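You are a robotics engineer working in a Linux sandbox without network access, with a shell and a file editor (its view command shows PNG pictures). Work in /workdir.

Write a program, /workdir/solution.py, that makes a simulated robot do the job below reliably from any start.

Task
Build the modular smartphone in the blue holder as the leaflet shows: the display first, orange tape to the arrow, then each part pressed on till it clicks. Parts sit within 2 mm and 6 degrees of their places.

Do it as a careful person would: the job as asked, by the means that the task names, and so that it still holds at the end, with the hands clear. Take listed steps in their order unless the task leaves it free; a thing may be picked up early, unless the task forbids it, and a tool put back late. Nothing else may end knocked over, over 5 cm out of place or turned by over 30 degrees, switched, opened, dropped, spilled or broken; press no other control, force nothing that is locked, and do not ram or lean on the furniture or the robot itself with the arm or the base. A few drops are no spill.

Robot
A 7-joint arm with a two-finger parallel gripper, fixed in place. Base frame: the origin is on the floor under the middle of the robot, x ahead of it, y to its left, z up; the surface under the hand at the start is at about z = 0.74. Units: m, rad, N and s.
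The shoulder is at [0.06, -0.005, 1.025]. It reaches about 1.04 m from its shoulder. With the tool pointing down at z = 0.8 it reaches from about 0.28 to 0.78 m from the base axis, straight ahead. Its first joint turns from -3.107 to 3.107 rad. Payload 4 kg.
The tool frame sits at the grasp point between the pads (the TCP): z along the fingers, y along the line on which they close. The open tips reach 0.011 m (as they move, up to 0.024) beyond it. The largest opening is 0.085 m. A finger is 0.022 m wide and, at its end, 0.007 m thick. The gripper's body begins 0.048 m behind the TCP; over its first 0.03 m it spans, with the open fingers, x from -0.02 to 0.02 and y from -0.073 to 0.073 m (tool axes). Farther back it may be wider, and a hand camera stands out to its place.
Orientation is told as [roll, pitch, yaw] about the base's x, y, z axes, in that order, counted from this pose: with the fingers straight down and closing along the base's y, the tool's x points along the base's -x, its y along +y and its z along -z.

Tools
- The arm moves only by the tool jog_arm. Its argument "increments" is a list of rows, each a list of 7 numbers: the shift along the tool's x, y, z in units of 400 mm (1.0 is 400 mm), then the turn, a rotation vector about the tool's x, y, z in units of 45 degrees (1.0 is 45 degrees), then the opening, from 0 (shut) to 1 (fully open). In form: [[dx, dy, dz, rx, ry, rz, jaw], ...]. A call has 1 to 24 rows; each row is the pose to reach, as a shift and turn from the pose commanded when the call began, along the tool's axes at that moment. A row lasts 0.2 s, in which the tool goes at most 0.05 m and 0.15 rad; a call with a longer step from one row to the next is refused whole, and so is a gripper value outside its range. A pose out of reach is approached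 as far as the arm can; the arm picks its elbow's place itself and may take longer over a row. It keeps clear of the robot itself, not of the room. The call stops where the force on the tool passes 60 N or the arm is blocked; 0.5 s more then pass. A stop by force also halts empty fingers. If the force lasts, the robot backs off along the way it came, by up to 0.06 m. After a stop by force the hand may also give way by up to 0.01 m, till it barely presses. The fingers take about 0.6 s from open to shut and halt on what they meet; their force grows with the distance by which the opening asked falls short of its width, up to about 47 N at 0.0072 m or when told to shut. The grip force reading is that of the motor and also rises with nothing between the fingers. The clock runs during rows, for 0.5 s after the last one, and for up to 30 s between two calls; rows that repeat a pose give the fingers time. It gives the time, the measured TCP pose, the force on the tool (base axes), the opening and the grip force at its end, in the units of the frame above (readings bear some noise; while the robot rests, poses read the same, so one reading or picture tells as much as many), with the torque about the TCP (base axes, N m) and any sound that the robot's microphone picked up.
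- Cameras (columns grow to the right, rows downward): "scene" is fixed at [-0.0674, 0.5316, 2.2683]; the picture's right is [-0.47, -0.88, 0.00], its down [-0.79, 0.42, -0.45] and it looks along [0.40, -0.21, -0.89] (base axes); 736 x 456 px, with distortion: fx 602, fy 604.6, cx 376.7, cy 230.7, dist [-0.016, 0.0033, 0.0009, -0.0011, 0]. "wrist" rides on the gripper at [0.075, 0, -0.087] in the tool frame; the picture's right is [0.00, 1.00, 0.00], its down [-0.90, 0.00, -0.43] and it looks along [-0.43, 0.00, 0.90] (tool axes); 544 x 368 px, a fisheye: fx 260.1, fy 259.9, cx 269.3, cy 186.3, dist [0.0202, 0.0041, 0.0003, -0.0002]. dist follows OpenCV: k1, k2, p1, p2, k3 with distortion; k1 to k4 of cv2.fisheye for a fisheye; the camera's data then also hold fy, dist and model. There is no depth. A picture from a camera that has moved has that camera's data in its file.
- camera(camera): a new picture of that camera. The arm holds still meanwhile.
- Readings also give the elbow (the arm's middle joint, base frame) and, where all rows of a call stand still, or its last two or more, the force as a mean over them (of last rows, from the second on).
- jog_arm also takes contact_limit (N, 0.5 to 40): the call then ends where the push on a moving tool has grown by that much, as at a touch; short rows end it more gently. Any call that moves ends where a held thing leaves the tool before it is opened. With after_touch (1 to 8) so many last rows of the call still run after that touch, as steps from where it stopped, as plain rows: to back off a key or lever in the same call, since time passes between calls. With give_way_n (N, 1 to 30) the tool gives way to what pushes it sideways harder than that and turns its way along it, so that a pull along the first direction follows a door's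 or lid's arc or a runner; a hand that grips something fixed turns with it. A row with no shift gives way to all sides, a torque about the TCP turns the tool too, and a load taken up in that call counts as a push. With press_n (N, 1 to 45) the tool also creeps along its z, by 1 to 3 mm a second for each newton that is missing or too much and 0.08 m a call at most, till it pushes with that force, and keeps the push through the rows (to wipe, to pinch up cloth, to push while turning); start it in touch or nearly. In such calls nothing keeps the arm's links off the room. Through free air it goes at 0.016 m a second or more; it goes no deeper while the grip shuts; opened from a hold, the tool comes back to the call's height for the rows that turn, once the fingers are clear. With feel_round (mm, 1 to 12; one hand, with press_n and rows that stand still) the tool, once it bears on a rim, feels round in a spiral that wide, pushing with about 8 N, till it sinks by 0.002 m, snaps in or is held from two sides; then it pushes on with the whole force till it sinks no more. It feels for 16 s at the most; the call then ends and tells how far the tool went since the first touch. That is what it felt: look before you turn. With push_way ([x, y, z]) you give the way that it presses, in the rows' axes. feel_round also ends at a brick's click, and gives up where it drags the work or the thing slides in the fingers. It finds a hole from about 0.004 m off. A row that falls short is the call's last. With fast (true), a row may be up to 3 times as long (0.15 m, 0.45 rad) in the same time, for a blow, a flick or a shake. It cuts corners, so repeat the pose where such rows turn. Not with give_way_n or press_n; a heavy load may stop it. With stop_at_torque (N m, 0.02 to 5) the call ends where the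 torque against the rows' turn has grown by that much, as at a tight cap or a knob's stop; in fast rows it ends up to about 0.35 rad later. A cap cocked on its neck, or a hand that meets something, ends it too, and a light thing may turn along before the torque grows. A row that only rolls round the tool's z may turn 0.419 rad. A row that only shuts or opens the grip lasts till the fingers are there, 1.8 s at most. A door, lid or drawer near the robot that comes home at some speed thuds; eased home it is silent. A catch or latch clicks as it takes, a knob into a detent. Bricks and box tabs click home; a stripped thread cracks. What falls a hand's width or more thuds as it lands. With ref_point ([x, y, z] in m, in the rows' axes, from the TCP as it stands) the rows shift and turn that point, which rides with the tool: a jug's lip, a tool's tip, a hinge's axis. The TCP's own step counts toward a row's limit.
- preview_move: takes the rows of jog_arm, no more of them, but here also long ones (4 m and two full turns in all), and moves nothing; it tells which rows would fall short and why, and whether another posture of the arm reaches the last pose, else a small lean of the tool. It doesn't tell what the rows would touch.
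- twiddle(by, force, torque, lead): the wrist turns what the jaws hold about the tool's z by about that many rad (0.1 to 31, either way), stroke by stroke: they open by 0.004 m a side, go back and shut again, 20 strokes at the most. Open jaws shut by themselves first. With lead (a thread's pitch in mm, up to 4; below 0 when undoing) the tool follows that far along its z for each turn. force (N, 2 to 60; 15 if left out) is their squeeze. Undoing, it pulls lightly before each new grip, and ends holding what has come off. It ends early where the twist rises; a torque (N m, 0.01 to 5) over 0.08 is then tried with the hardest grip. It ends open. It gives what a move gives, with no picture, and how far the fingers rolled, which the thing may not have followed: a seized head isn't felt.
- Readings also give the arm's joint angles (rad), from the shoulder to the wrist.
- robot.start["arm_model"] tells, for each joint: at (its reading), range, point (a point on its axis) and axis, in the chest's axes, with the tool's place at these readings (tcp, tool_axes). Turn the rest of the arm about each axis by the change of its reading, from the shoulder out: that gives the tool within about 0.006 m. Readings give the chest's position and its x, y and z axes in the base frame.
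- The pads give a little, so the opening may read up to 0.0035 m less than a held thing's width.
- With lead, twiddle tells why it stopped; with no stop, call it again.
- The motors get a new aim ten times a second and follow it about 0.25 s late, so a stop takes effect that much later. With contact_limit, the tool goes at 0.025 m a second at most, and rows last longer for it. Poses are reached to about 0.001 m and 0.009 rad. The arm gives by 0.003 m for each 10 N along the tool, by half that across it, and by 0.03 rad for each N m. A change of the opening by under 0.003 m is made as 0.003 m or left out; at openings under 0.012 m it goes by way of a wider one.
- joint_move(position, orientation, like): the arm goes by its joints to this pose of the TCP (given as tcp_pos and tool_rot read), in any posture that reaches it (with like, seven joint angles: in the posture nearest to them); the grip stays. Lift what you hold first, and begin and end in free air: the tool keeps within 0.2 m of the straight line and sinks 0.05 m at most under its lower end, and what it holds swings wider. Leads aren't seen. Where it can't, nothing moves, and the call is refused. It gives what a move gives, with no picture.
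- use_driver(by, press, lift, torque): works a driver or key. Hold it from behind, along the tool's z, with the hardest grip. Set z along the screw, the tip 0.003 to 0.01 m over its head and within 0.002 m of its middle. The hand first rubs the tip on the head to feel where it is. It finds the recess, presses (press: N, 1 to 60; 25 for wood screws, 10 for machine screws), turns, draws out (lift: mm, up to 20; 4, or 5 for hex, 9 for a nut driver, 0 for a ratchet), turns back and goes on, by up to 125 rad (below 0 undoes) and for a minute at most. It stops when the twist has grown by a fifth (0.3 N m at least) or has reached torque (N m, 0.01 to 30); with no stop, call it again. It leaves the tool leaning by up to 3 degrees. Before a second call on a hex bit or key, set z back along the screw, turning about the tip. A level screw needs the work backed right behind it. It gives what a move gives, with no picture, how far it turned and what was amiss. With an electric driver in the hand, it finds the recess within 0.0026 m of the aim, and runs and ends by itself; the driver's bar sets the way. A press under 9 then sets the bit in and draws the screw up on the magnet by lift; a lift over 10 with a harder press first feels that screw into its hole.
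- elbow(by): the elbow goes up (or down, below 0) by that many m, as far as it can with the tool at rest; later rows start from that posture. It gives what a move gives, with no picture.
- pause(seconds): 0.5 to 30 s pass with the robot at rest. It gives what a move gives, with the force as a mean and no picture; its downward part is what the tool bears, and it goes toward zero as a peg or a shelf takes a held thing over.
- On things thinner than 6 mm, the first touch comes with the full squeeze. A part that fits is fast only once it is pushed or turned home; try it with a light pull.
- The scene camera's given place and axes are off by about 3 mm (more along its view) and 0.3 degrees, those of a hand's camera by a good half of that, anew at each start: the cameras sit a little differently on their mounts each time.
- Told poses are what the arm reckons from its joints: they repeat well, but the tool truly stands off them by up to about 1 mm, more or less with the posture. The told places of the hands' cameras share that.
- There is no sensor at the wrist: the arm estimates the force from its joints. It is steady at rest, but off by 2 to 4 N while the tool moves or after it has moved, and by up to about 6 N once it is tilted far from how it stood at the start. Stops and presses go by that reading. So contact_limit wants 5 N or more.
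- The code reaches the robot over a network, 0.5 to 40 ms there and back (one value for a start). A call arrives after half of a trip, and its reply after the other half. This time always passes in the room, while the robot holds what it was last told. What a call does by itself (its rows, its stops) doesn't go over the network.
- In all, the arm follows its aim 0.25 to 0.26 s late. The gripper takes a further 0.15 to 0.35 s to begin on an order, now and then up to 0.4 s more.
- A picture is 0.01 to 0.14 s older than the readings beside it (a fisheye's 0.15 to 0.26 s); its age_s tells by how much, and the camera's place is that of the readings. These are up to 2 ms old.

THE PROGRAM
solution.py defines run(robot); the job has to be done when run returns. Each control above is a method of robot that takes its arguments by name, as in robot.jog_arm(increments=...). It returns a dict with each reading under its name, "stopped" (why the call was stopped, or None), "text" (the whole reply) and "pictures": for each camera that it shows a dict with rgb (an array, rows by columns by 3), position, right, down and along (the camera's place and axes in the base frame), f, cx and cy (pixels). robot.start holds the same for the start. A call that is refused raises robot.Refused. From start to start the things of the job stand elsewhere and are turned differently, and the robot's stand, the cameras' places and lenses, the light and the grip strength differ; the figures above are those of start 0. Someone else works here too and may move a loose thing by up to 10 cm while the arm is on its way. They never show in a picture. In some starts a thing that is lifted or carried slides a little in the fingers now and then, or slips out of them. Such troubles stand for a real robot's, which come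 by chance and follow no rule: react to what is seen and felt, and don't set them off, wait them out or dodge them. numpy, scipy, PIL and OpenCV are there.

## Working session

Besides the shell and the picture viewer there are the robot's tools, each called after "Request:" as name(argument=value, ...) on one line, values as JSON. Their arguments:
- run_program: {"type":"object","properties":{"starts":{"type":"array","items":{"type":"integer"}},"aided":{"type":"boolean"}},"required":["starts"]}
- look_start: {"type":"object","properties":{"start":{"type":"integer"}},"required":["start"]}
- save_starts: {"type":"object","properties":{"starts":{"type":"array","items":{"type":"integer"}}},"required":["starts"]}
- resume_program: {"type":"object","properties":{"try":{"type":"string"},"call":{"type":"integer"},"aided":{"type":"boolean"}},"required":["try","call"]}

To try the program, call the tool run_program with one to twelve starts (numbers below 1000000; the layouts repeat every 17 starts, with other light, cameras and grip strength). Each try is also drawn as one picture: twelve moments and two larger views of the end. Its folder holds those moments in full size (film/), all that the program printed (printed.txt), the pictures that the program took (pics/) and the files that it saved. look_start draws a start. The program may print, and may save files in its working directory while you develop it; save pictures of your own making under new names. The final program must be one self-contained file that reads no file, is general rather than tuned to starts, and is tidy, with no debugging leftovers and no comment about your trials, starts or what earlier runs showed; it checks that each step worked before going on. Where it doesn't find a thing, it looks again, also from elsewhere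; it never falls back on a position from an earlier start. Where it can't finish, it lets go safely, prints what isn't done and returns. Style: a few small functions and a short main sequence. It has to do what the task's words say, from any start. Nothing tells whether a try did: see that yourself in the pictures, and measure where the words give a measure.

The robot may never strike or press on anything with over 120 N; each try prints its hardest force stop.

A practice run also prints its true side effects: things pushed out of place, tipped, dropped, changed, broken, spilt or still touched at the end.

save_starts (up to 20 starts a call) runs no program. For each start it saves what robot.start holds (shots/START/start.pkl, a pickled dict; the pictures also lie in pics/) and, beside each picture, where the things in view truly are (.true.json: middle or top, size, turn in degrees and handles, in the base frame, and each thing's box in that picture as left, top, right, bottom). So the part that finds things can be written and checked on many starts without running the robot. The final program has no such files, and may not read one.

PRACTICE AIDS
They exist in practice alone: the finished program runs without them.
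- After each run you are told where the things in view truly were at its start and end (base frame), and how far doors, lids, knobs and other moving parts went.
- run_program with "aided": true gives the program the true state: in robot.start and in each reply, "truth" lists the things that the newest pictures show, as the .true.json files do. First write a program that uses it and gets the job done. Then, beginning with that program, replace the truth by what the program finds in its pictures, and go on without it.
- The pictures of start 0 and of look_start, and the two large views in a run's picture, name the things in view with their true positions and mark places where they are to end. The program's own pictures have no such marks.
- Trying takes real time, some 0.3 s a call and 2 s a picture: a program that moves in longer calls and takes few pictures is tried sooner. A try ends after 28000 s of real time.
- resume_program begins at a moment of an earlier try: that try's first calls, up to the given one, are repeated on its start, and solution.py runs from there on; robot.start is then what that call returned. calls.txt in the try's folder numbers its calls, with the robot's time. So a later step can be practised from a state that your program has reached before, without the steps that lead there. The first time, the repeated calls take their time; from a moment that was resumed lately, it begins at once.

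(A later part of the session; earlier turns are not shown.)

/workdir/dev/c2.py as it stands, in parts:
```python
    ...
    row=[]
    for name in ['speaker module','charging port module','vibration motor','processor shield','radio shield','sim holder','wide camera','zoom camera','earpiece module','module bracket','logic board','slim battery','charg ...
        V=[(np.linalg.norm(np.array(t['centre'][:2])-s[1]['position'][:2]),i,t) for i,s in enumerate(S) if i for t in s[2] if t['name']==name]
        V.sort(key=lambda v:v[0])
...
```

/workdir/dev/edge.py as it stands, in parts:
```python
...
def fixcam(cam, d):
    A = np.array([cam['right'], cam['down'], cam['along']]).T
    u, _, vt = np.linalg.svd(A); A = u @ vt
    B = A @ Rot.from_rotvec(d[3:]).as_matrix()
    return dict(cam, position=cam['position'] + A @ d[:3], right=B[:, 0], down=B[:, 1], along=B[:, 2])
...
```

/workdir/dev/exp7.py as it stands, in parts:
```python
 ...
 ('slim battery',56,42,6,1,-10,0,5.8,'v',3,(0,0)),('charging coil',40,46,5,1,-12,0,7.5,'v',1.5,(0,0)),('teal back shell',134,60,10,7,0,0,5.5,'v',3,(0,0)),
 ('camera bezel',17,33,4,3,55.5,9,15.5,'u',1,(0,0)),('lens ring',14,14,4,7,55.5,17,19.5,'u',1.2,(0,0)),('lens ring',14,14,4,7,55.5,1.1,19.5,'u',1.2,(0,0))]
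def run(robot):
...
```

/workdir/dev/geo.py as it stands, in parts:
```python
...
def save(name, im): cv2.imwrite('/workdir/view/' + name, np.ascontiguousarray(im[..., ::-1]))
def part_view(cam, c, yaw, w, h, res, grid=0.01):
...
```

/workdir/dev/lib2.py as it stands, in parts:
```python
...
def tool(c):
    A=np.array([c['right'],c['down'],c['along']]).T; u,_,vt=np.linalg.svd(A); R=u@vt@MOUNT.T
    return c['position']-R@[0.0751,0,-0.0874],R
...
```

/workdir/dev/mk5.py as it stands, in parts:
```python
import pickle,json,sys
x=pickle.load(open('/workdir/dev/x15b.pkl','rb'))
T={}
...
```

View /workdir/view/a.png

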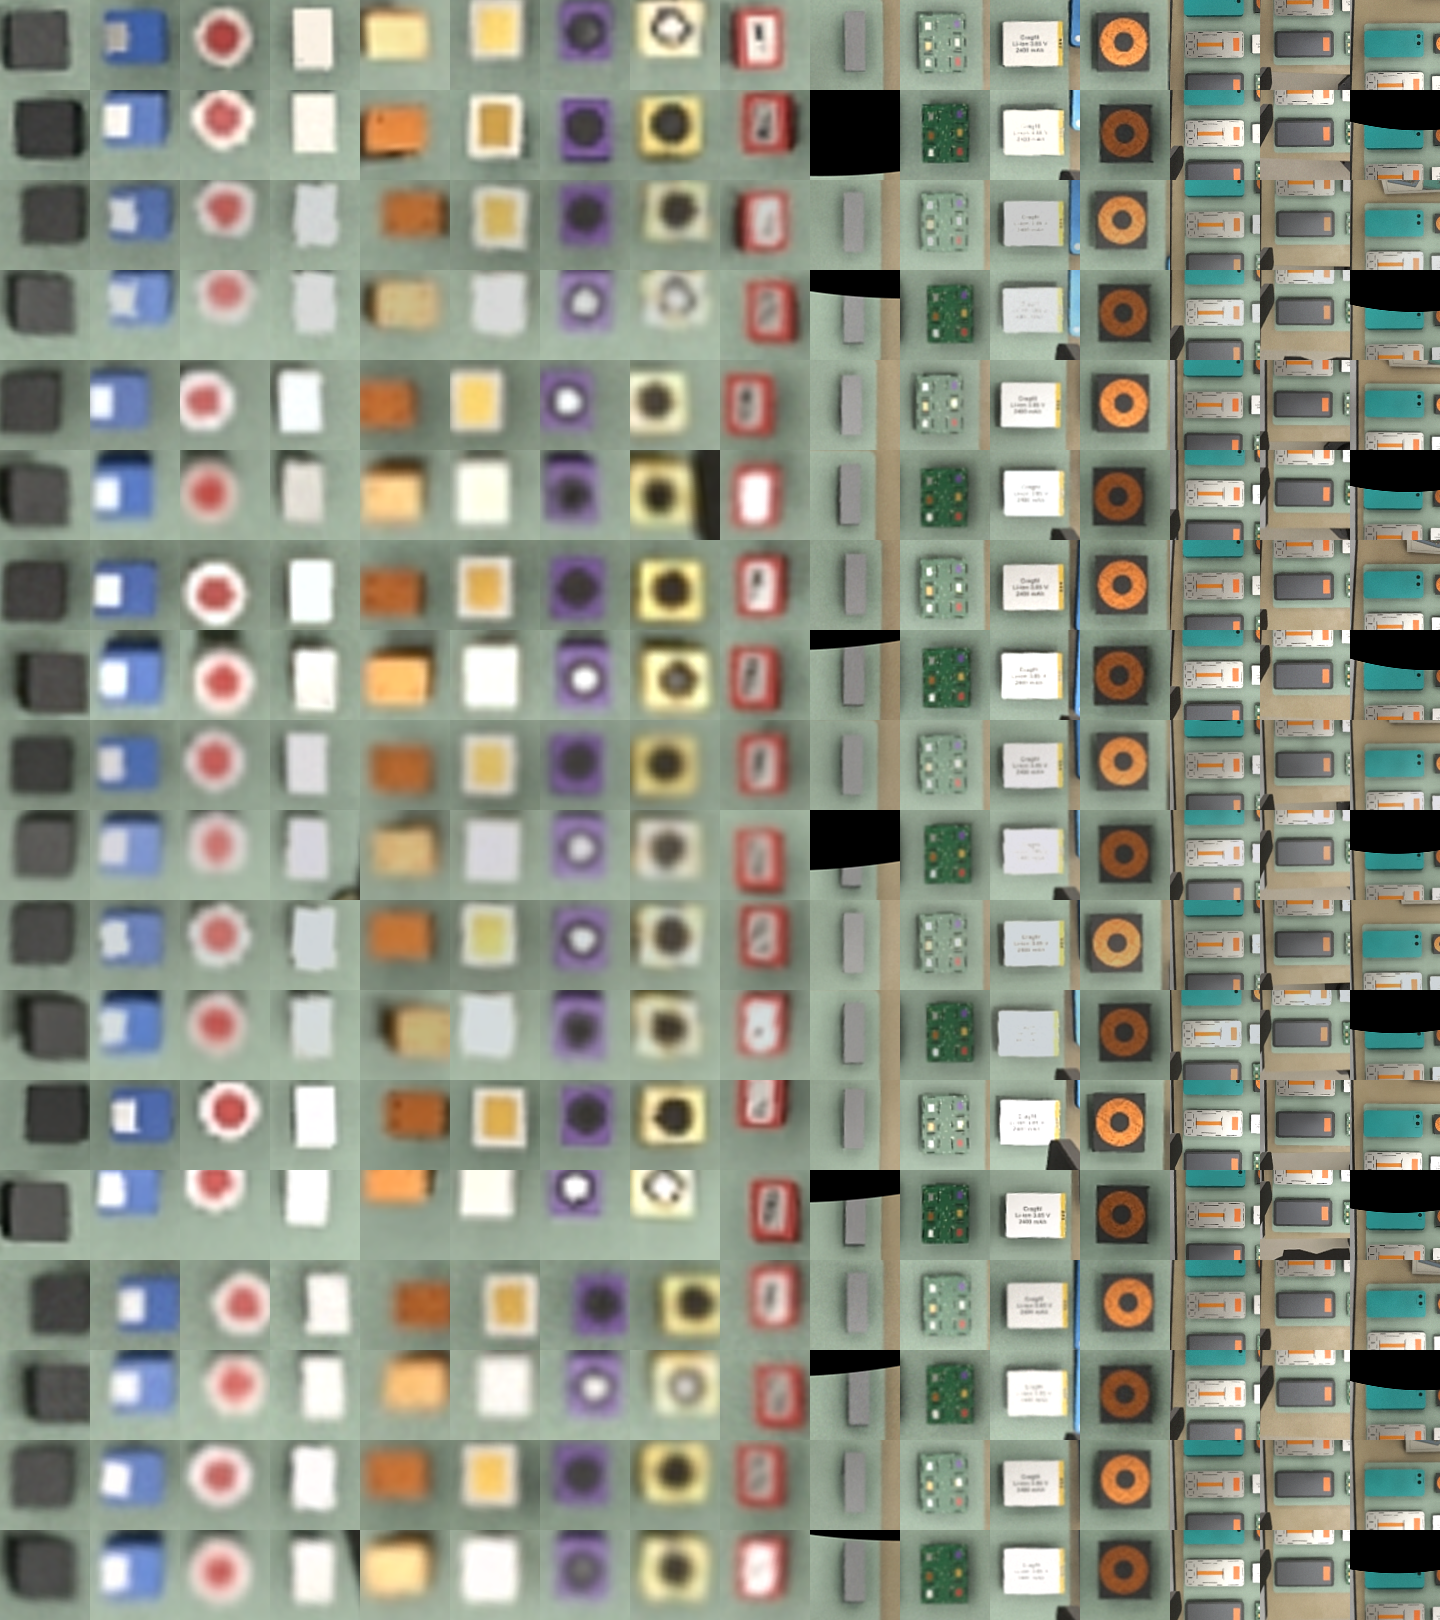

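```bash
cd /workdir && cat > dev/c3.py <<'E'
import pickle,numpy as np,cv2,sys
sys.path.insert(0,'dev')
from edge import *
X=pickle.load(open('dev/x15b.pkl','rb'))
S=[s for f in('006','014') for s in pickle.load(open(f'runs/{f}_start15/shots.pkl','rb')) if s[0].startswith('look')]
ims=[];seen=set()
for s in S[::-1]:
    name=s[0][5:]
    if name in seen: continue
    t=[t for t in s[2] if t['name']==name]
    if not t: continue
    seen.add(name)
    t=min(t,key=lambda t:np.linalg.norm(np.array(t['centre'][:2])-s[3][:2]))
    L=max(t['size'])*1.25
    c=fixcam(s[1],X[4:10])
    top=t['foot_top_z'][1] if name not in('core frame','logic board','camera bezel') else 0.7542
    im=part_view(c,np.r_[t['centre'][:2],top],np.radians(t['yaw']),L,L,L/379,0.002 if L<0.03 else 0.005 if L<0.08 else 0.02)[:380,:380]
    ims.append(im)
while len(ims)%5: ims.append(ims[0]*0)
save('a.png',np.vstack([np.hstack(ims[i:i+5]) for i in range(0,len(ims),5)]))
S=pickle.load(open('runs/005_start15/shots.pkl','rb'))
for s in S:
    if s[0]=='holder': print(np.round(np.array(s[3])-X[:3],3),s[4])
E
python3 dev/c3.py
```

```text
[-0.006  0.001  0.083] [-0.002, 0.0, -3.136]
[-0.026  0.002  0.079] [-0.003, 0.298, -3.138]
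[-0.004 -0.02   0.078] [0.004, 0.301, -1.566]
[-0.004  0.     0.083] [-0.002, 0.002, -1.566]
[-0.005  0.034  0.155] [0.0, 0.004, -1.566]
[0.03  0.002 0.082] [0.0, -0.448, -3.136]
[-0.004  0.004  0.082] [-0.002, -0.003, 1.576]
[-0.005 -0.031  0.155] [-0.002, -0.005, 1.576]
[-0.004 -0.033  0.082] [-0.002, -0.457, 1.576]
[0.028 0.002 0.155] [-0.005, 0.0, -3.136]
```

View /workdir/view/a.png

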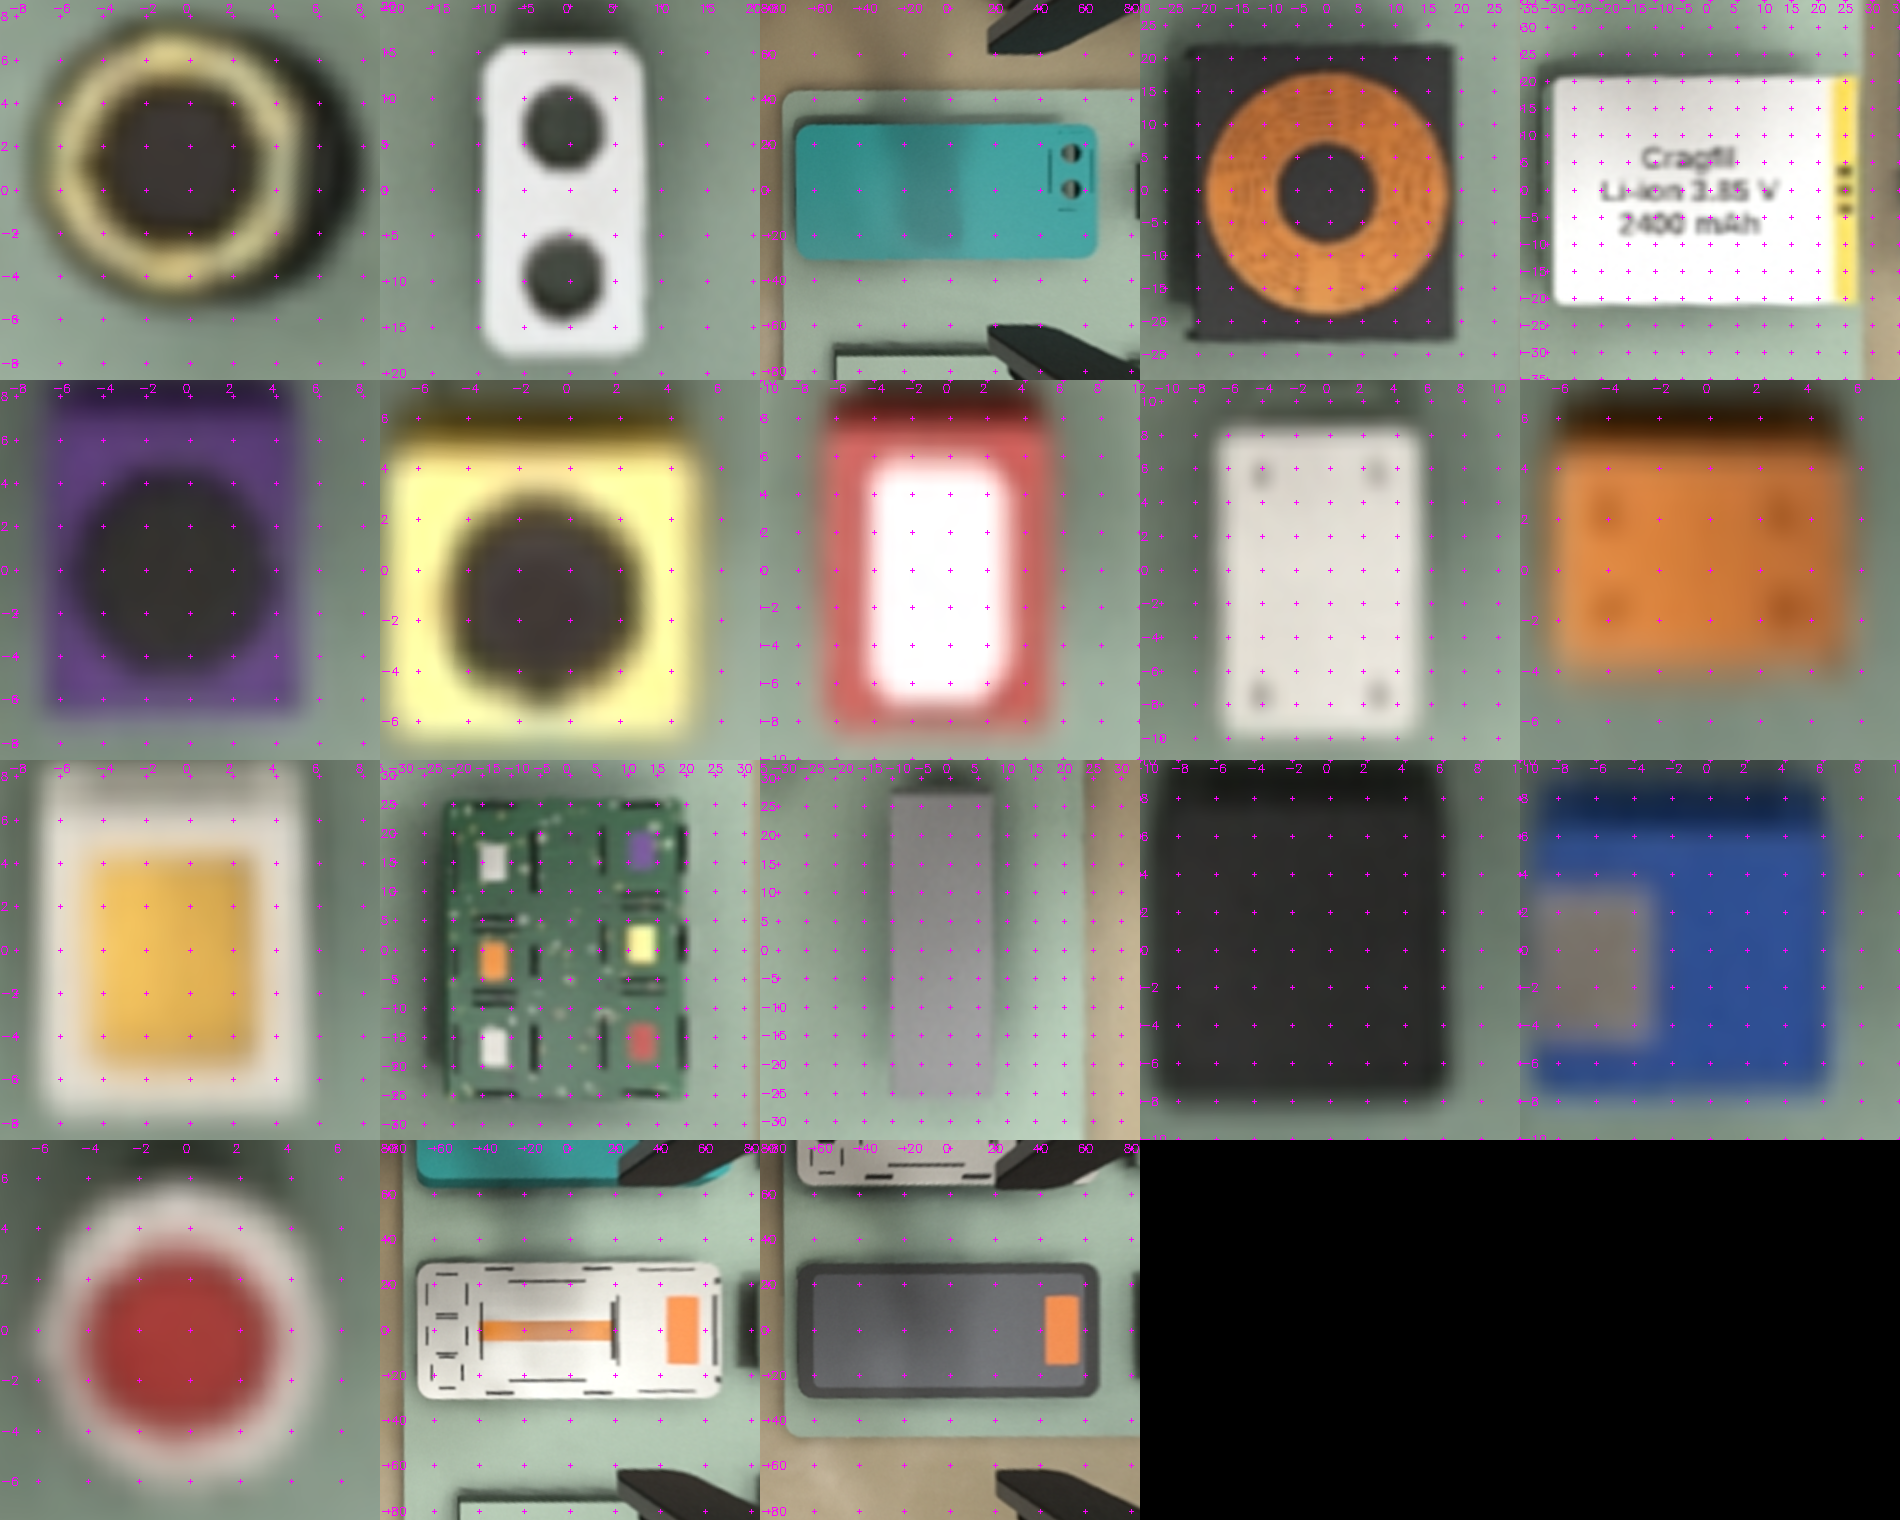

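```bash
cd /workdir && cat > src/a_geometry.py <<'E'
import numpy as np
import cv2
from collections import namedtuple
from scipy.optimize import least_squares
from scipy.spatial.distance import cdist
from scipy.spatial.transform import Rotation as Rot

# ---------------------------------------------------------------- geometry

MM = 0.001
OPEN = 0.085
TABLE, MAT, STAND = 0.740, 0.745, 0.752
UP = np.array([0.0, 0.0, 1.0])
STILL = np.zeros(3)
TOOL_DOWN = np.diag([-1.0, 1.0, -1.0])
SHOULDER = np.array([0.06, -0.005, 1.025])
WRIST_BEHIND_TCP, WRIST_REACH = 0.3095, 0.705
CAMERA_AT = np.array([0.0751, 0.0, -0.0874])
CAMERA_AXES = np.array([[0, 1, 0], [-0.90283, 0, -0.43], [-0.43, 0, 0.90283]]).T


class Pose(namedtuple('Pose', 'centre axes')):
    """Where a thing is: its middle, and its own axes as columns."""

    def place(self, points):
        return self.centre + points @ self.axes.T

    def moved(self, shift, turn=STILL):
        return Pose(self.centre + shift, Rot.from_rotvec(turn).as_matrix() @ self.axes)

    @property
    def yaw(self):
        return heading(self.axes[:, 0])

    @property
    def tilt(self):
        return np.arccos(np.clip(self.axes[2, 2], -1, 1))


def about(axis, angle):
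    return Rot.from_euler(axis, angle).as_matrix()


def tool_axes(angles):
    return Rot.from_euler('xyz', angles).as_matrix() @ TOOL_DOWN


def wrap(angle, period=2 * np.pi):
    return (angle + period / 2) % period - period / 2


def heading(vector):
    return np.arctan2(vector[1], vector[0])


def at_height(p, z):
    return np.array([p[0], p[1], z])


def apart(p, q):
    """Horizontal distance."""
    return np.linalg.norm((p - q)[..., :2], axis=-1)


def grid(*ranges):
    return np.stack(np.meshgrid(*ranges), -1).reshape(-1, len(ranges))


def tip_reach(opening):
    """How far the fingertips stand out beyond the TCP at this opening."""
    return np.sqrt(0.0575 ** 2 - (opening / 2 - 0.0055) ** 2) - 0.033


def in_reach(p, angles):
    return np.linalg.norm(p - WRIST_BEHIND_TCP * tool_axes(angles)[:, 2] - SHOULDER) < WRIST_REACH


E
cat > src/b_pictures.py <<'E'
# ---------------------------------------------------------------- pictures

# Each colour as it looks when the mat is (144, 160, 143): its RGB, the range of its shading, its most glare.
COLOURS = {
    'mat': ((144, 160, 143), 0.35, 1.35, 0), 'table': ((175, 160, 127), 0.45, 1.3, 20),
    'black': ((45, 44, 43), 0.2, 1.2, 25), 'slate': ((66, 66, 73), 0.3, 1.2, 45),
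    'grey': ((190, 188, 182), 0.4, 1.35, 0), 'orange': ((225, 115, 42), 0.3, 1.2, 40),
    'gold': ((215, 180, 85), 0.3, 1.2, 60), 'red': ((170, 50, 48), 0.35, 1.2, 50),
    'blue': ((40, 80, 158), 0.3, 1.3, 60), 'purple': ((92, 55, 135), 0.35, 1.2, 45),
    'green': ((42, 95, 55), 0.4, 1.2, 45), 'teal': ((35, 140, 132), 0.35, 1.2, 40),
}
MAT_HUE, TABLE_HUE = np.array([-0.105, -0.115]), np.array([0.09, -0.23])


def colour_table():
    """For each colour, how well each RGB value (at 6 bits a channel) agrees with it."""
    def lab(rgb):
        return cv2.cvtColor(np.float32(np.clip(rgb, 0, 255) / 255)[None], cv2.COLOR_RGB2Lab)[0] * [0.4, 1, 1]

    values = lab(np.indices((64, 64, 64)).reshape(3, -1).T * 4 + 2)
    gaps = []
    for rgb, dark, bright, glare in COLOURS.values():
        looks = [np.array(rgb) * shade + white for shade, white in grid(np.linspace(dark, bright, 12), [0, glare / 2, glare])]
        gaps.append(cdist(values, lab(np.array(looks)), 'sqeuclidean').min(1))
    gaps = np.array(gaps)
    return np.float32(np.exp((gaps.min(0) - gaps) / 40 - gaps / 900))


AGREEMENT = colour_table()


def hues(rgb):
    logs = np.log(cv2.blur(np.float32(rgb), (5, 5)) + 1)
    return logs[..., [0, 2]] - logs[..., [1]]


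def white_balance(rgb):
    """The channel gains that give the mats their known hue."""
    seen, hue = hues(rgb).reshape(-1, 2), MAT_HUE
    for reach in (0.1, 0.08, 0.06, 0.04, 0.03, 0.03):
        hue = np.median(seen[np.linalg.norm(seen - hue, axis=1) < reach], 0)
    return np.exp(np.insert(MAT_HUE - hue, 1, 0))


class Picture:
    """A picture of the hand camera, with the poses of camera and tool."""

    def __init__(self, data, mount, gains, opening):
        self.data = data
        self.told = Rot.from_matrix(np.array([data['right'], data['down'], data['along']]).T).as_matrix()
        axes = self.told @ CAMERA_AXES.T
        self.tool = Pose(data['position'] - axes @ CAMERA_AT, axes)
        self.set_mount(mount)
        rgb = np.minimum(data['rgb'] * gains, 255 * gains.min())
        ground = np.linalg.norm(hues(rgb)[:, :, None] - [MAT_HUE, TABLE_HUE], axis=-1).min(-1) < 0.04
        self.rgb = np.float32(rgb * 160 / np.median(rgb[ground, 1] if ground.any() else 160))
        levels = np.clip(cv2.resize(self.rgb, None, fx=2, fy=2), 0, 255).astype(np.int32) // 4
        self.codes = levels @ np.int32([4096, 64, 1])
        self.clear = self.clear_view(opening)

    def set_mount(self, mount):
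        self.eye = self.data['position'] + self.told @ mount[:3]
        self.axes = self.told @ Rot.from_rotvec(mount[3:]).as_matrix()

    def project(self, points):
        d, k = self.data, self.data['dist'].tolist()
        x, y, z = np.moveaxis((points - self.eye.astype(points.dtype)) @ self.axes.astype(points.dtype), -1, 0)
        r = np.hypot(x, y) + 1e-12
        t = np.arctan2(r, z)
        t2 = t * t
        s = t * (1 + t2 * (k[0] + t2 * (k[1] + t2 * (k[2] + t2 * k[3])))) / r
        return np.stack([d['cx'] + d['f'] * x * s, d['cy'] + d['fy'] * y * s], -1)

    def clear_view(self, opening):
        """Mask, at twice the picture's size, of what neither the gripper nor the lens rim hides."""
        mask = np.zeros(self.codes.shape, np.uint8)
        cv2.circle(mask, (int(2 * self.data['cx']), int(2 * self.data['cy'])), int(2.06 * self.data['f']), 1, -1)
        inner, tip = opening / 2 - 0.5 * MM, tip_reach(opening) + MM
        boxes = [grid([-0.03, 0.03], [-0.07, 0.07], [-0.06, -0.045])]
        for side in (-1, 1):
            finger = grid([-0.012, 0.012], [side * inner, side * (inner + 0.009)], [-0.02, tip])
            knuckle = grid([-0.02, 0.02], [side * inner, side * (inner + 0.035)], [-0.05, tip - 0.035])
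            boxes += [finger, knuckle]
        for box in boxes:
            cv2.fillConvexPoly(mask, cv2.convexHull(np.int32(2 * self.project(self.tool.place(box)))), 0)
        mask[[0, -1]] = mask[:, [0, -1]] = 0
        return mask.astype(bool)

    def cells(self, points):
        pixels = (2 * self.project(points) + 1).astype(np.int32)
        return pixels[..., 1].clip(0, len(self.codes) - 1), pixels[..., 0].clip(0, self.codes.shape[1] - 1)

    def shows(self, points, colours):
        """How well the picture agrees with these colours at these points, and which points are in clear view."""
        cells = self.cells(points)
        return AGREEMENT[colours, self.codes[cells]], self.clear[cells]

    def edges(self, points, tangents, reach):
        """The strongest edge within reach (pixels) of each point: its pixel, its normal, and whether there is one."""
        pixels = self.project(points)
        along = self.project(points + tangents * 1e-4) - pixels
        along /= np.linalg.norm(along, axis=1, keepdims=True) + 1e-12
        across = along[:, ::-1] * [1, -1]
        steps = np.arange(-reach - 1, reach + 1.01, 0.25)
        lines = pixels[:, None] + steps[:, None] * across[:, None]
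        profile = np.mean([cv2.remap(self.rgb, np.float32(lines + side * along[:, None]), None, cv2.INTER_CUBIC)
                           for side in (-0.7, 0, 0.7)], 0)
        slope = np.linalg.norm(profile[:, 6:] - profile[:, :-6], axis=2)
        best = slope.argmax(1).clip(1, slope.shape[1] - 2)
        before, peak, after = (slope[np.arange(len(best)), best + k] for k in (-1, 0, 1))
        shift = steps[best + 3] + 0.25 * np.clip(0.5 * (before - after) / np.minimum(before - 2 * peak + after, -1e-6), -1, 1)
        found = (peak >= np.maximum(before, after)) & (peak > 10) & self.clear[self.cells(points)]
        return pixels + across * shift[:, None], across, found


E
cat > src/c_shapes.py <<'E'
# ---------------------------------------------------------------- shapes, and finding them in pictures

Layer = namedtuple('Layer', 'colour length width radius u v bottom top', defaults=(0, 0, None, None))


def disc(colour, across, u=0, v=0, **heights):
    return Layer(colour, across, across, across / 2, u, v, **heights)


def outside(layer, points):
    """Signed distance from a layer's outline."""
    excess = np.abs(points[:, :2] - [layer.u, layer.v]) - [layer.length / 2, layer.width / 2] + layer.radius
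    return np.linalg.norm(np.maximum(excess, 0), axis=1) + np.minimum(excess.max(1), 0) - layer.radius


def outline(layer, count):
    """Points evenly spread round a layer, with their outward normals."""
    angles = (np.arange(201) + 0.5) * np.pi / 100
    circle = np.c_[np.cos(angles), np.sin(angles)]
    core = np.array([layer.length, layer.width]) / 2 - layer.radius
    dense = np.sign(circle) * core + layer.radius * circle
    way = np.r_[0, np.cumsum(np.linalg.norm(np.diff(dense, axis=0), axis=1))]
    points = np.array([np.interp((np.arange(count) + 0.5) / count * way[-1], way, c) for c in dense.T]).T
    normals = points - points.clip(-core, core)
    normals /= np.linalg.norm(normals, axis=1, keepdims=True)
    return np.c_[points + [layer.u, layer.v], np.zeros(count)], np.c_[normals, np.zeros(count)]


class Shape:
    """A body and the layers on its top (in mm), as sample points round its middle (in m).

    A sample is a row: point, the normal of a face that must be in view, the normal of one that must not,
    then a tangent (edges) or the number of its layer (spots; the last number is the ground around the body).
    """

    def __init__(self, height, body, *layers):
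        self.size = np.array([body.length, body.width, height]) * MM
        self.round = body.radius * 2 == body.length
        self.middle = UP * height / 2
        body = body._replace(bottom=body.bottom or 0, top=body.top or height)
        self.layers = [body] + [layer._replace(top=layer.top or body.top) for layer in layers]
        self.colours = np.array([list(COLOURS).index(layer.colour) for layer in self.layers + [body]])
        rim = self.rim(body)
        around = np.c_[rim[:, :3] + 1.6 * MM * (rim[:, 3:6] + rim[:, 6:9]), rim[:, 3:9], np.full(len(rim), len(self.layers))]
        self.edges = np.vstack([rim] + [self.rim(layer) for layer in self.layers[1:]])
        self.spots = np.vstack([self.faces(), around[::2]])

    def rows(self, points, *columns):
        count = len(points)
        return np.hstack([(points - self.middle) * MM] + [np.broadcast_to(c, (count, np.shape(c)[-1])) for c in columns])

    def rim(self, layer):
        """The edges of a flat layer, or those of a thick one that can be part of its silhouette."""
        points, normals = outline(layer, int(np.clip((layer.length + layer.width) * 0.8, 12, 72)))
        tangents = np.cross(UP, normals)
        rows = [self.rows(points + UP * layer.top, UP, -UP if layer.bottom is None else normals, tangents)]
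        if layer.bottom is not None:
            top, bottom = points + UP * layer.top, points + UP * layer.bottom
            rows += [self.rows(top, normals, UP, tangents), self.rows(bottom, normals, -UP, tangents),
                     self.rows(bottom, -UP, normals, tangents)]
        return np.vstack(rows)

    def faces(self):
        body = self.layers[0]
        points = grid(np.linspace(-0.5, 0.5, 61) * body.length, np.linspace(-0.5, 0.5, 47) * body.width, [0])
        gaps = np.array([outside(layer, points) for layer in self.layers])
        rows = []
        for number, layer in enumerate(self.layers):
            margin = np.minimum(-gaps[number], gaps[number + 1:].min(0, initial=99))
            own = points[margin > min(margin.max() * 0.6, 2)]
            own = own[np.random.default_rng(0).permutation(len(own))[:12 if number else 28]]
            rows.append(self.rows(own + UP * layer.top, UP, -UP, [number]))
        under = grid(np.linspace(-0.33, 0.33, 5) * body.length, np.linspace(-0.33, 0.33, 5) * body.width, [body.bottom])
        sides, normals = outline(body, 20)
        return np.vstack(rows + [self.rows(under, -UP, UP, [0]),
                                 self.rows(sides + UP * (body.bottom + body.top) / 2, normals, -normals, [0])])

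    def half_height(self, axes):
        return np.abs(axes[..., 2, :]) @ self.size / 2


def in_view(samples, eyes):
    """Which samples count from these eye points (in the shape's own axes)."""
    def facing(normals):
        return eyes @ normals.T > (samples[:, :3] * normals).sum(1)

    return facing(samples[:, 3:6]) & ~facing(samples[:, 6:9])


def likeness(shape, picture, centres, axes):
    """How well each pose explains the picture, from 0 to 1: each layer shows its colour, and the body ends where it should."""
    spots = np.float32(shape.spots)
    groups = shape.spots[:, 9].astype(int)
    members = np.float32(groups[:, None] == np.arange(len(shape.colours)))
    axes = np.float32(axes)
    agree, clear = picture.shows(spots[:, :3] @ axes.transpose(0, 2, 1) + np.float32(centres)[:, None], shape.colours[groups])
    due = in_view(spots, np.einsum('ni,nij->nj', picture.eye - centres, axes))
    means = (agree * (due & clear)) @ members / ((due & clear) @ members + 1e-6)
    layers = ((due & clear) @ members > 0)[:, 1:-1]
    marks = ((0.25 + 0.75 * means[:, 1:-1]) ** layers).prod(1) ** (1 / np.sqrt(np.maximum(layers.sum(1), 1)))
    return means[:, 0] * marks * (1 - means[:, -1]) * np.minimum((due & clear).sum(1) / (0.8 * due.sum(1)), 1) ** 2


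def search(shape, picture, places, rests):
    """The likeliest poses of a shape that rests in one of these ways at one of these places, best first."""
    pitch = max(shape.size[:2].min() / 5, 2 * MM)
    yaws = np.arange(0, 2 * np.pi, min(4 * pitch / shape.size.max() / 2, 0.4))
    seeds = []
    for rest in rests:
        centres = places + UP * shape.half_height(rest)
        probes = centres[:, None] + grid([-0.2, 0, 0.2], [-0.2, 0, 0.2], [0]) * shape.size[:2].min()
        agree, clear = picture.shows(probes[..., None, :], np.unique(shape.colours))
        centres = centres[(agree.max(2) * clear[..., 0]).mean(1) > 0.35]
        turns = about('z', yaws[:1] if shape.round and abs(rest[2, 2]) > 0.9 else yaws) @ rest
        for turn in turns if len(centres) else []:
            axes = np.broadcast_to(turn, (len(centres), 3, 3))
            scores = likeness(shape, picture, centres, axes)
            seeds += [(scores[k], Pose(centres[k], turn)) for k in np.argsort(-scores)[:25]]
    seeds.sort(key=lambda seed: -seed[0])
    kept = []
    for score, pose in seeds:
        rivals = [other for other in kept if apart(other.centre, pose.centre) < shape.size[:2].min() * 0.7]
        if score > 0.08 and len(kept) < 16 and all(np.trace(other.axes.T @ pose.axes) < 2 for other in rivals):
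            kept.append(pose)
    return sorted((climb(shape, picture, pose, pitch) for pose in kept), key=lambda found: -found[0])


def climb(shape, picture, pose, pitch):
    """Shift and turn a pose on the level till it is likeliest; gives the likeness and the pose."""
    steps = grid([0, -1, 1], [0, -1, 1], [0], [0, -1, 1])
    for stride in pitch * np.array([0.5, 0.5, 0.35, 0.25, 0.25, 0.12, 0.12, 0.06]):
        centres = pose.centre + steps[:, :3] * stride
        axes = about('z', steps[:, 3] * 2 * stride / shape.size.max()) @ pose.axes
        scores = likeness(shape, picture, centres, axes)
        pose = Pose(centres[scores.argmax()], axes[scores.argmax()])
    return scores.max(), pose


def edge_misfit(shape, pose, pictures, reach):
    """Find the shape's edges near a pose; gives a function that tells how far they are from any pose's (pixels)."""
    matches = []
    for picture in pictures:
        edges = shape.edges[in_view(shape.edges, (picture.eye - pose.centre) @ pose.axes)]
        pixels, across, found = picture.edges(pose.place(edges[:, :3]), edges[:, 9:] @ pose.axes.T, reach)
        matches.append((picture, edges[found, :3], pixels[found], across[found]))
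    return lambda other: np.concatenate([((picture.project(other.place(points)) - pixels) * across).sum(1)
                                         for picture, points, pixels, across in matches])


def fit(shape, pose, pictures, freedom):
    """Fit a pose to the edges in the pictures; freedom is how far it may shift and turn, along and about x, y, z."""
    start, change = pose, np.zeros(6)

    def changed(x):
        return start.moved(*(x * freedom).reshape(2, 3))

    for reach in (3, 2, 1.5, 1.5):
        misfit = edge_misfit(shape, changed(change), pictures, reach)
        change = least_squares(lambda x: np.r_[misfit(changed(x)), 0.3 * x], change, loss='cauchy', f_scale=0.4).x
    return changed(change)


E
cat > src/d_parts.py <<'E'
# ---------------------------------------------------------------- the holder and the parts, as the leaflet shows them

HOLDER = Shape(16, Layer('blue', 170, 96, 6.4, top=8), Layer('black', 122, 48, 4.3, bottom=8, top=16),
               disc('orange', 6, 76))
SCREWED_HOLDER = Shape(16, *HOLDER.layers[:2], *(disc('grey', 6.25, u, v, top=9.1) for u, v in grid([-78, 78], [-41, 41])))
TAPE = Layer('orange', 14.5, 30, 0.3, 50.2)
RING = Shape(4, disc('black', 13.6), disc('gold', 12.2), disc('black', 8.4))

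# seat: the place of the part's underside, in mm from the middle of the pad's top, u towards the arrow.
# across: the part's axis along which the jaws close. tips: the fingertips' height over its underside (mm).
Part = namedtuple('Part', 'name shape seat across tips')
PARTS = [
    Part('display', Shape(2.7, Layer('slate', 134, 60, 7), TAPE), (0, 0, 0), 1, -2),
    Part('core frame', Shape(4.6, Layer('grey', 134, 60, 7, top=2.3), TAPE, Layer('orange', 58, 9, 0.3, -10)), (0, 0, 2.7), 1, -1.5),
    Part('vibration motor', Shape(6, disc('grey', 12), disc('red', 7.6)), (-54, -18, 5), 0, 3),
    Part('charging port', Shape(6, Layer('blue', 16, 14, 0.8), Layer('grey', 6.4, 8.4, 0.3, -4.8)), (-54, -2.1, 5), 0, 3),
    Part('speaker', Shape(6, Layer('black', 16, 16, 1.2)), (-54, 16, 5), 0, 3),
    Part('module bracket', Shape(5, Layer('grey', 18, 53, 0.5, bottom=3.5)), (-54, 0, 8), 0, 0.5),
    Part('logic board', Shape(3, Layer('green', 41, 52, 0.8, top=1.6), Layer('purple', 4, 6, 0.3, 12.8, 17),
                              Layer('red', 4, 6, 0.3, 12.8, -16), Layer('orange', 4, 6, 0.3, -12.8, -2.1)), (42.7, 0, 5), 1, -1),
    Part('SIM holder', Shape(5, Layer('grey', 12, 14, 0.8), Layer('gold', 7.6, 9.8, 0.3)), (29.9, -17, 7), 0, 2),
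    Part('radio shield', Shape(5, Layer('orange', 12, 9, 0.8)), (29.9, -2.1, 7), 0, 2),
    Part('processor shield', Shape(5, Layer('grey', 12, 18, 0.8)), (29.9, 15, 7), 0, 2),
    Part('earpiece', Shape(5, Layer('red', 12, 16, 0.8), Layer('grey', 7, 12.5, 2)), (55.5, -16, 7), 0, 2),
    Part('zoom camera', Shape(5, Layer('gold', 12, 11, 0.8), disc('black', 8.6)), (55.5, 1.1, 7), 0, 2),
    Part('wide camera', Shape(5, Layer('purple', 12, 14, 0.8), disc('black', 9.4)), (55.5, 17, 7), 0, 2),
    Part('battery', Shape(6, Layer('grey', 56, 42, 1), Layer('gold', 4, 41, 0.3, 26)), (-10, 0, 5), 1, 3),
    Part('charging coil', Shape(5, Layer('black', 40, 45.6, 0.5, bottom=3.5), disc('orange', 36), disc('black', 15)), (-12, 0, 8), 1, 1.5),
    Part('back shell', Shape(10, Layer('teal', 134, 60, 7), disc('black', 9, 55.4, 17), disc('black', 9, 55.4, 1.1)), (0, 0, 5), 1, 3),
    Part('camera bezel', Shape(4, Layer('grey', 17, 33, 3, top=2.5), disc('black', 9.3, 0, 8), disc('black', 9.3, 0, -8)), (55.5, 9, 15), 0, -1),
    Part('first lens ring', RING, (55.5, 17, 17.5), 0, 1.2),
    Part('second lens ring', RING, (55.5, 1.1, 17.5), 0, 1.2),
]


E
cat > dev/P.py <<'E'
import glob,pickle,time,sys
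sys.path.insert(0,'/workdir/dev')
for f in sorted(glob.glob('/workdir/src/[a-z]_*.py')): exec(compile(open(f).read(),f,'exec'))
np.set_printoptions(suppress=True,precision=2,linewidth=220)
NAMES=['display module','core frame','vibration motor','charging port module','speaker module','module bracket','logic board','sim holder','radio shield','processor shield','earpiece module','zoom camera','wide camera','slim battery','charging coil','teal back shell','camera bezel','lens ring','lens ring']
def save(name, im): cv2.imwrite('/workdir/view/' + name, np.ascontiguousarray(np.clip(im,0,255).astype(np.uint8)[..., ::-1]))
def sheet(ims,n,name='a.png'):
    ims=list(ims)
    while len(ims)%n: ims.append(ims[0]*0)
    save(name,np.vstack([np.hstack(ims[i:i+n]) for i in range(0,len(ims),n)]))
def overlay(pic,shape,pose,size=240,label=''):
    e=shape.edges[in_view(shape.edges,(pic.eye-pose.centre)@pose.axes)]
    q=pic.project(pose.place(e[:,:3])); c=(q.max(0)+q.min(0))/2; k=size/((q.max(0)-q.min(0)).max()*1.15+10)
    M=np.array([[k,0,size/2-k*c[0]],[0,k,size/2-k*c[1]]])
    im=np.clip(cv2.warpAffine(pic.rgb,M,(size,size),flags=cv2.INTER_CUBIC),0,255).astype(np.uint8)
    for p in q@M[:,:2].T+M[:,2]: cv2.circle(im,tuple(np.int32(p*8)),10,(255,0,255),-1,cv2.LINE_AA,3)
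    cv2.putText(im,label,(2,12),0,0.42,(255,255,0),1,cv2.LINE_AA)
    return im
E
cat > dev/t10.py <<'E'
from P import *
ims=[]
for n in range(17,26):
    S=pickle.load(open(f'runs/016_start{n}/shots.pkl','rb'))
    g=white_balance(S[0][1]['rgb']); t=time.time()
    p=Picture(S[0][1],np.zeros(6),g,OPEN); t1=time.time()-t
    f=search(HOLDER,p,grid(np.arange(0.3,0.9,0.015),np.arange(-0.4,0.6,0.015),[TABLE]),[np.eye(3)])
    print(n,round(t1,2),round(time.time()-t,2),[(round(float(s),2),(q.centre[:2]*1e3).round().tolist(),round(np.degrees(q.yaw))) for s,q in f[:4]])
    lab=AGREEMENT[:,p.codes].argmax(0); im=np.array([c[0] for c in COLOURS.values()])[lab]*(0.4+0.6*p.clear[...,None])
    if n in(17,20,22): ims+= [cv2.resize(p.rgb,None,fx=1.5,fy=1.5),cv2.resize(np.float32(im),None,fx=.75,fy=.75)]
sheet(ims,2)
E
time python3 dev/t10.py
```

```text
17 0.02 0.13 [(0.83, [689.0, 196.0], -90), (0.34, [689.0, 195.0], 91), (0.31, [702.0, 267.0], 56), (0.23, [725.0, 160.0], 0)]
18 0.01 0.1 [(0.77, [587.0, 145.0], -89), (0.31, [589.0, 144.0], 91), (0.28, [605.0, 213.0], 50), (0.15, [616.0, 105.0], -14)]
19 0.01 0.11 [(0.85, [687.0, 50.0], -90), (0.31, [688.0, 49.0], 90), (0.26, [698.0, 115.0], 58), (0.2, [727.0, 92.0], 9)]
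20 0.01 0.1 [(0.4, [595.0, 97.0], -99), (0.3, [584.0, 97.0], 90), (0.25, [607.0, 168.0], 42), (0.14, [560.0, 77.0], 147)]
21 0.01 0.11 [(0.78, [637.0, 147.0], -89), (0.27, [652.0, 222.0], 57), (0.23, [637.0, 160.0], 91), (0.19, [622.0, 69.0], -110)]
22 0.01 0.09 [(0.76, [638.0, 48.0], -90), (0.29, [638.0, 46.0], 90), (0.25, [650.0, 109.0], 61), (0.15, [666.0, 67.0], -29)]
23 0.01 0.11 [(0.84, [687.0, 246.0], -89), (0.31, [686.0, 246.0], 91), (0.3, [695.0, 301.0], 60), (0.17, [727.0, 202.0], 11)]
24 0.01 0.09 [(0.84, [585.0, 144.0], -90), (0.31, [586.0, 144.0], 91), (0.25, [609.0, 207.0], 46), (0.14, [558.0, 124.0], 150)]
25 0.01 0.09 [(0.35, [593.0, 98.0], -94), (0.29, [587.0, 97.0], 90), (0.24, [605.0, 172.0], 46), (0.14, [615.0, 119.0], -29)]
real	0m2.751s
user	0m2.689s
sys	0m0.213s
```

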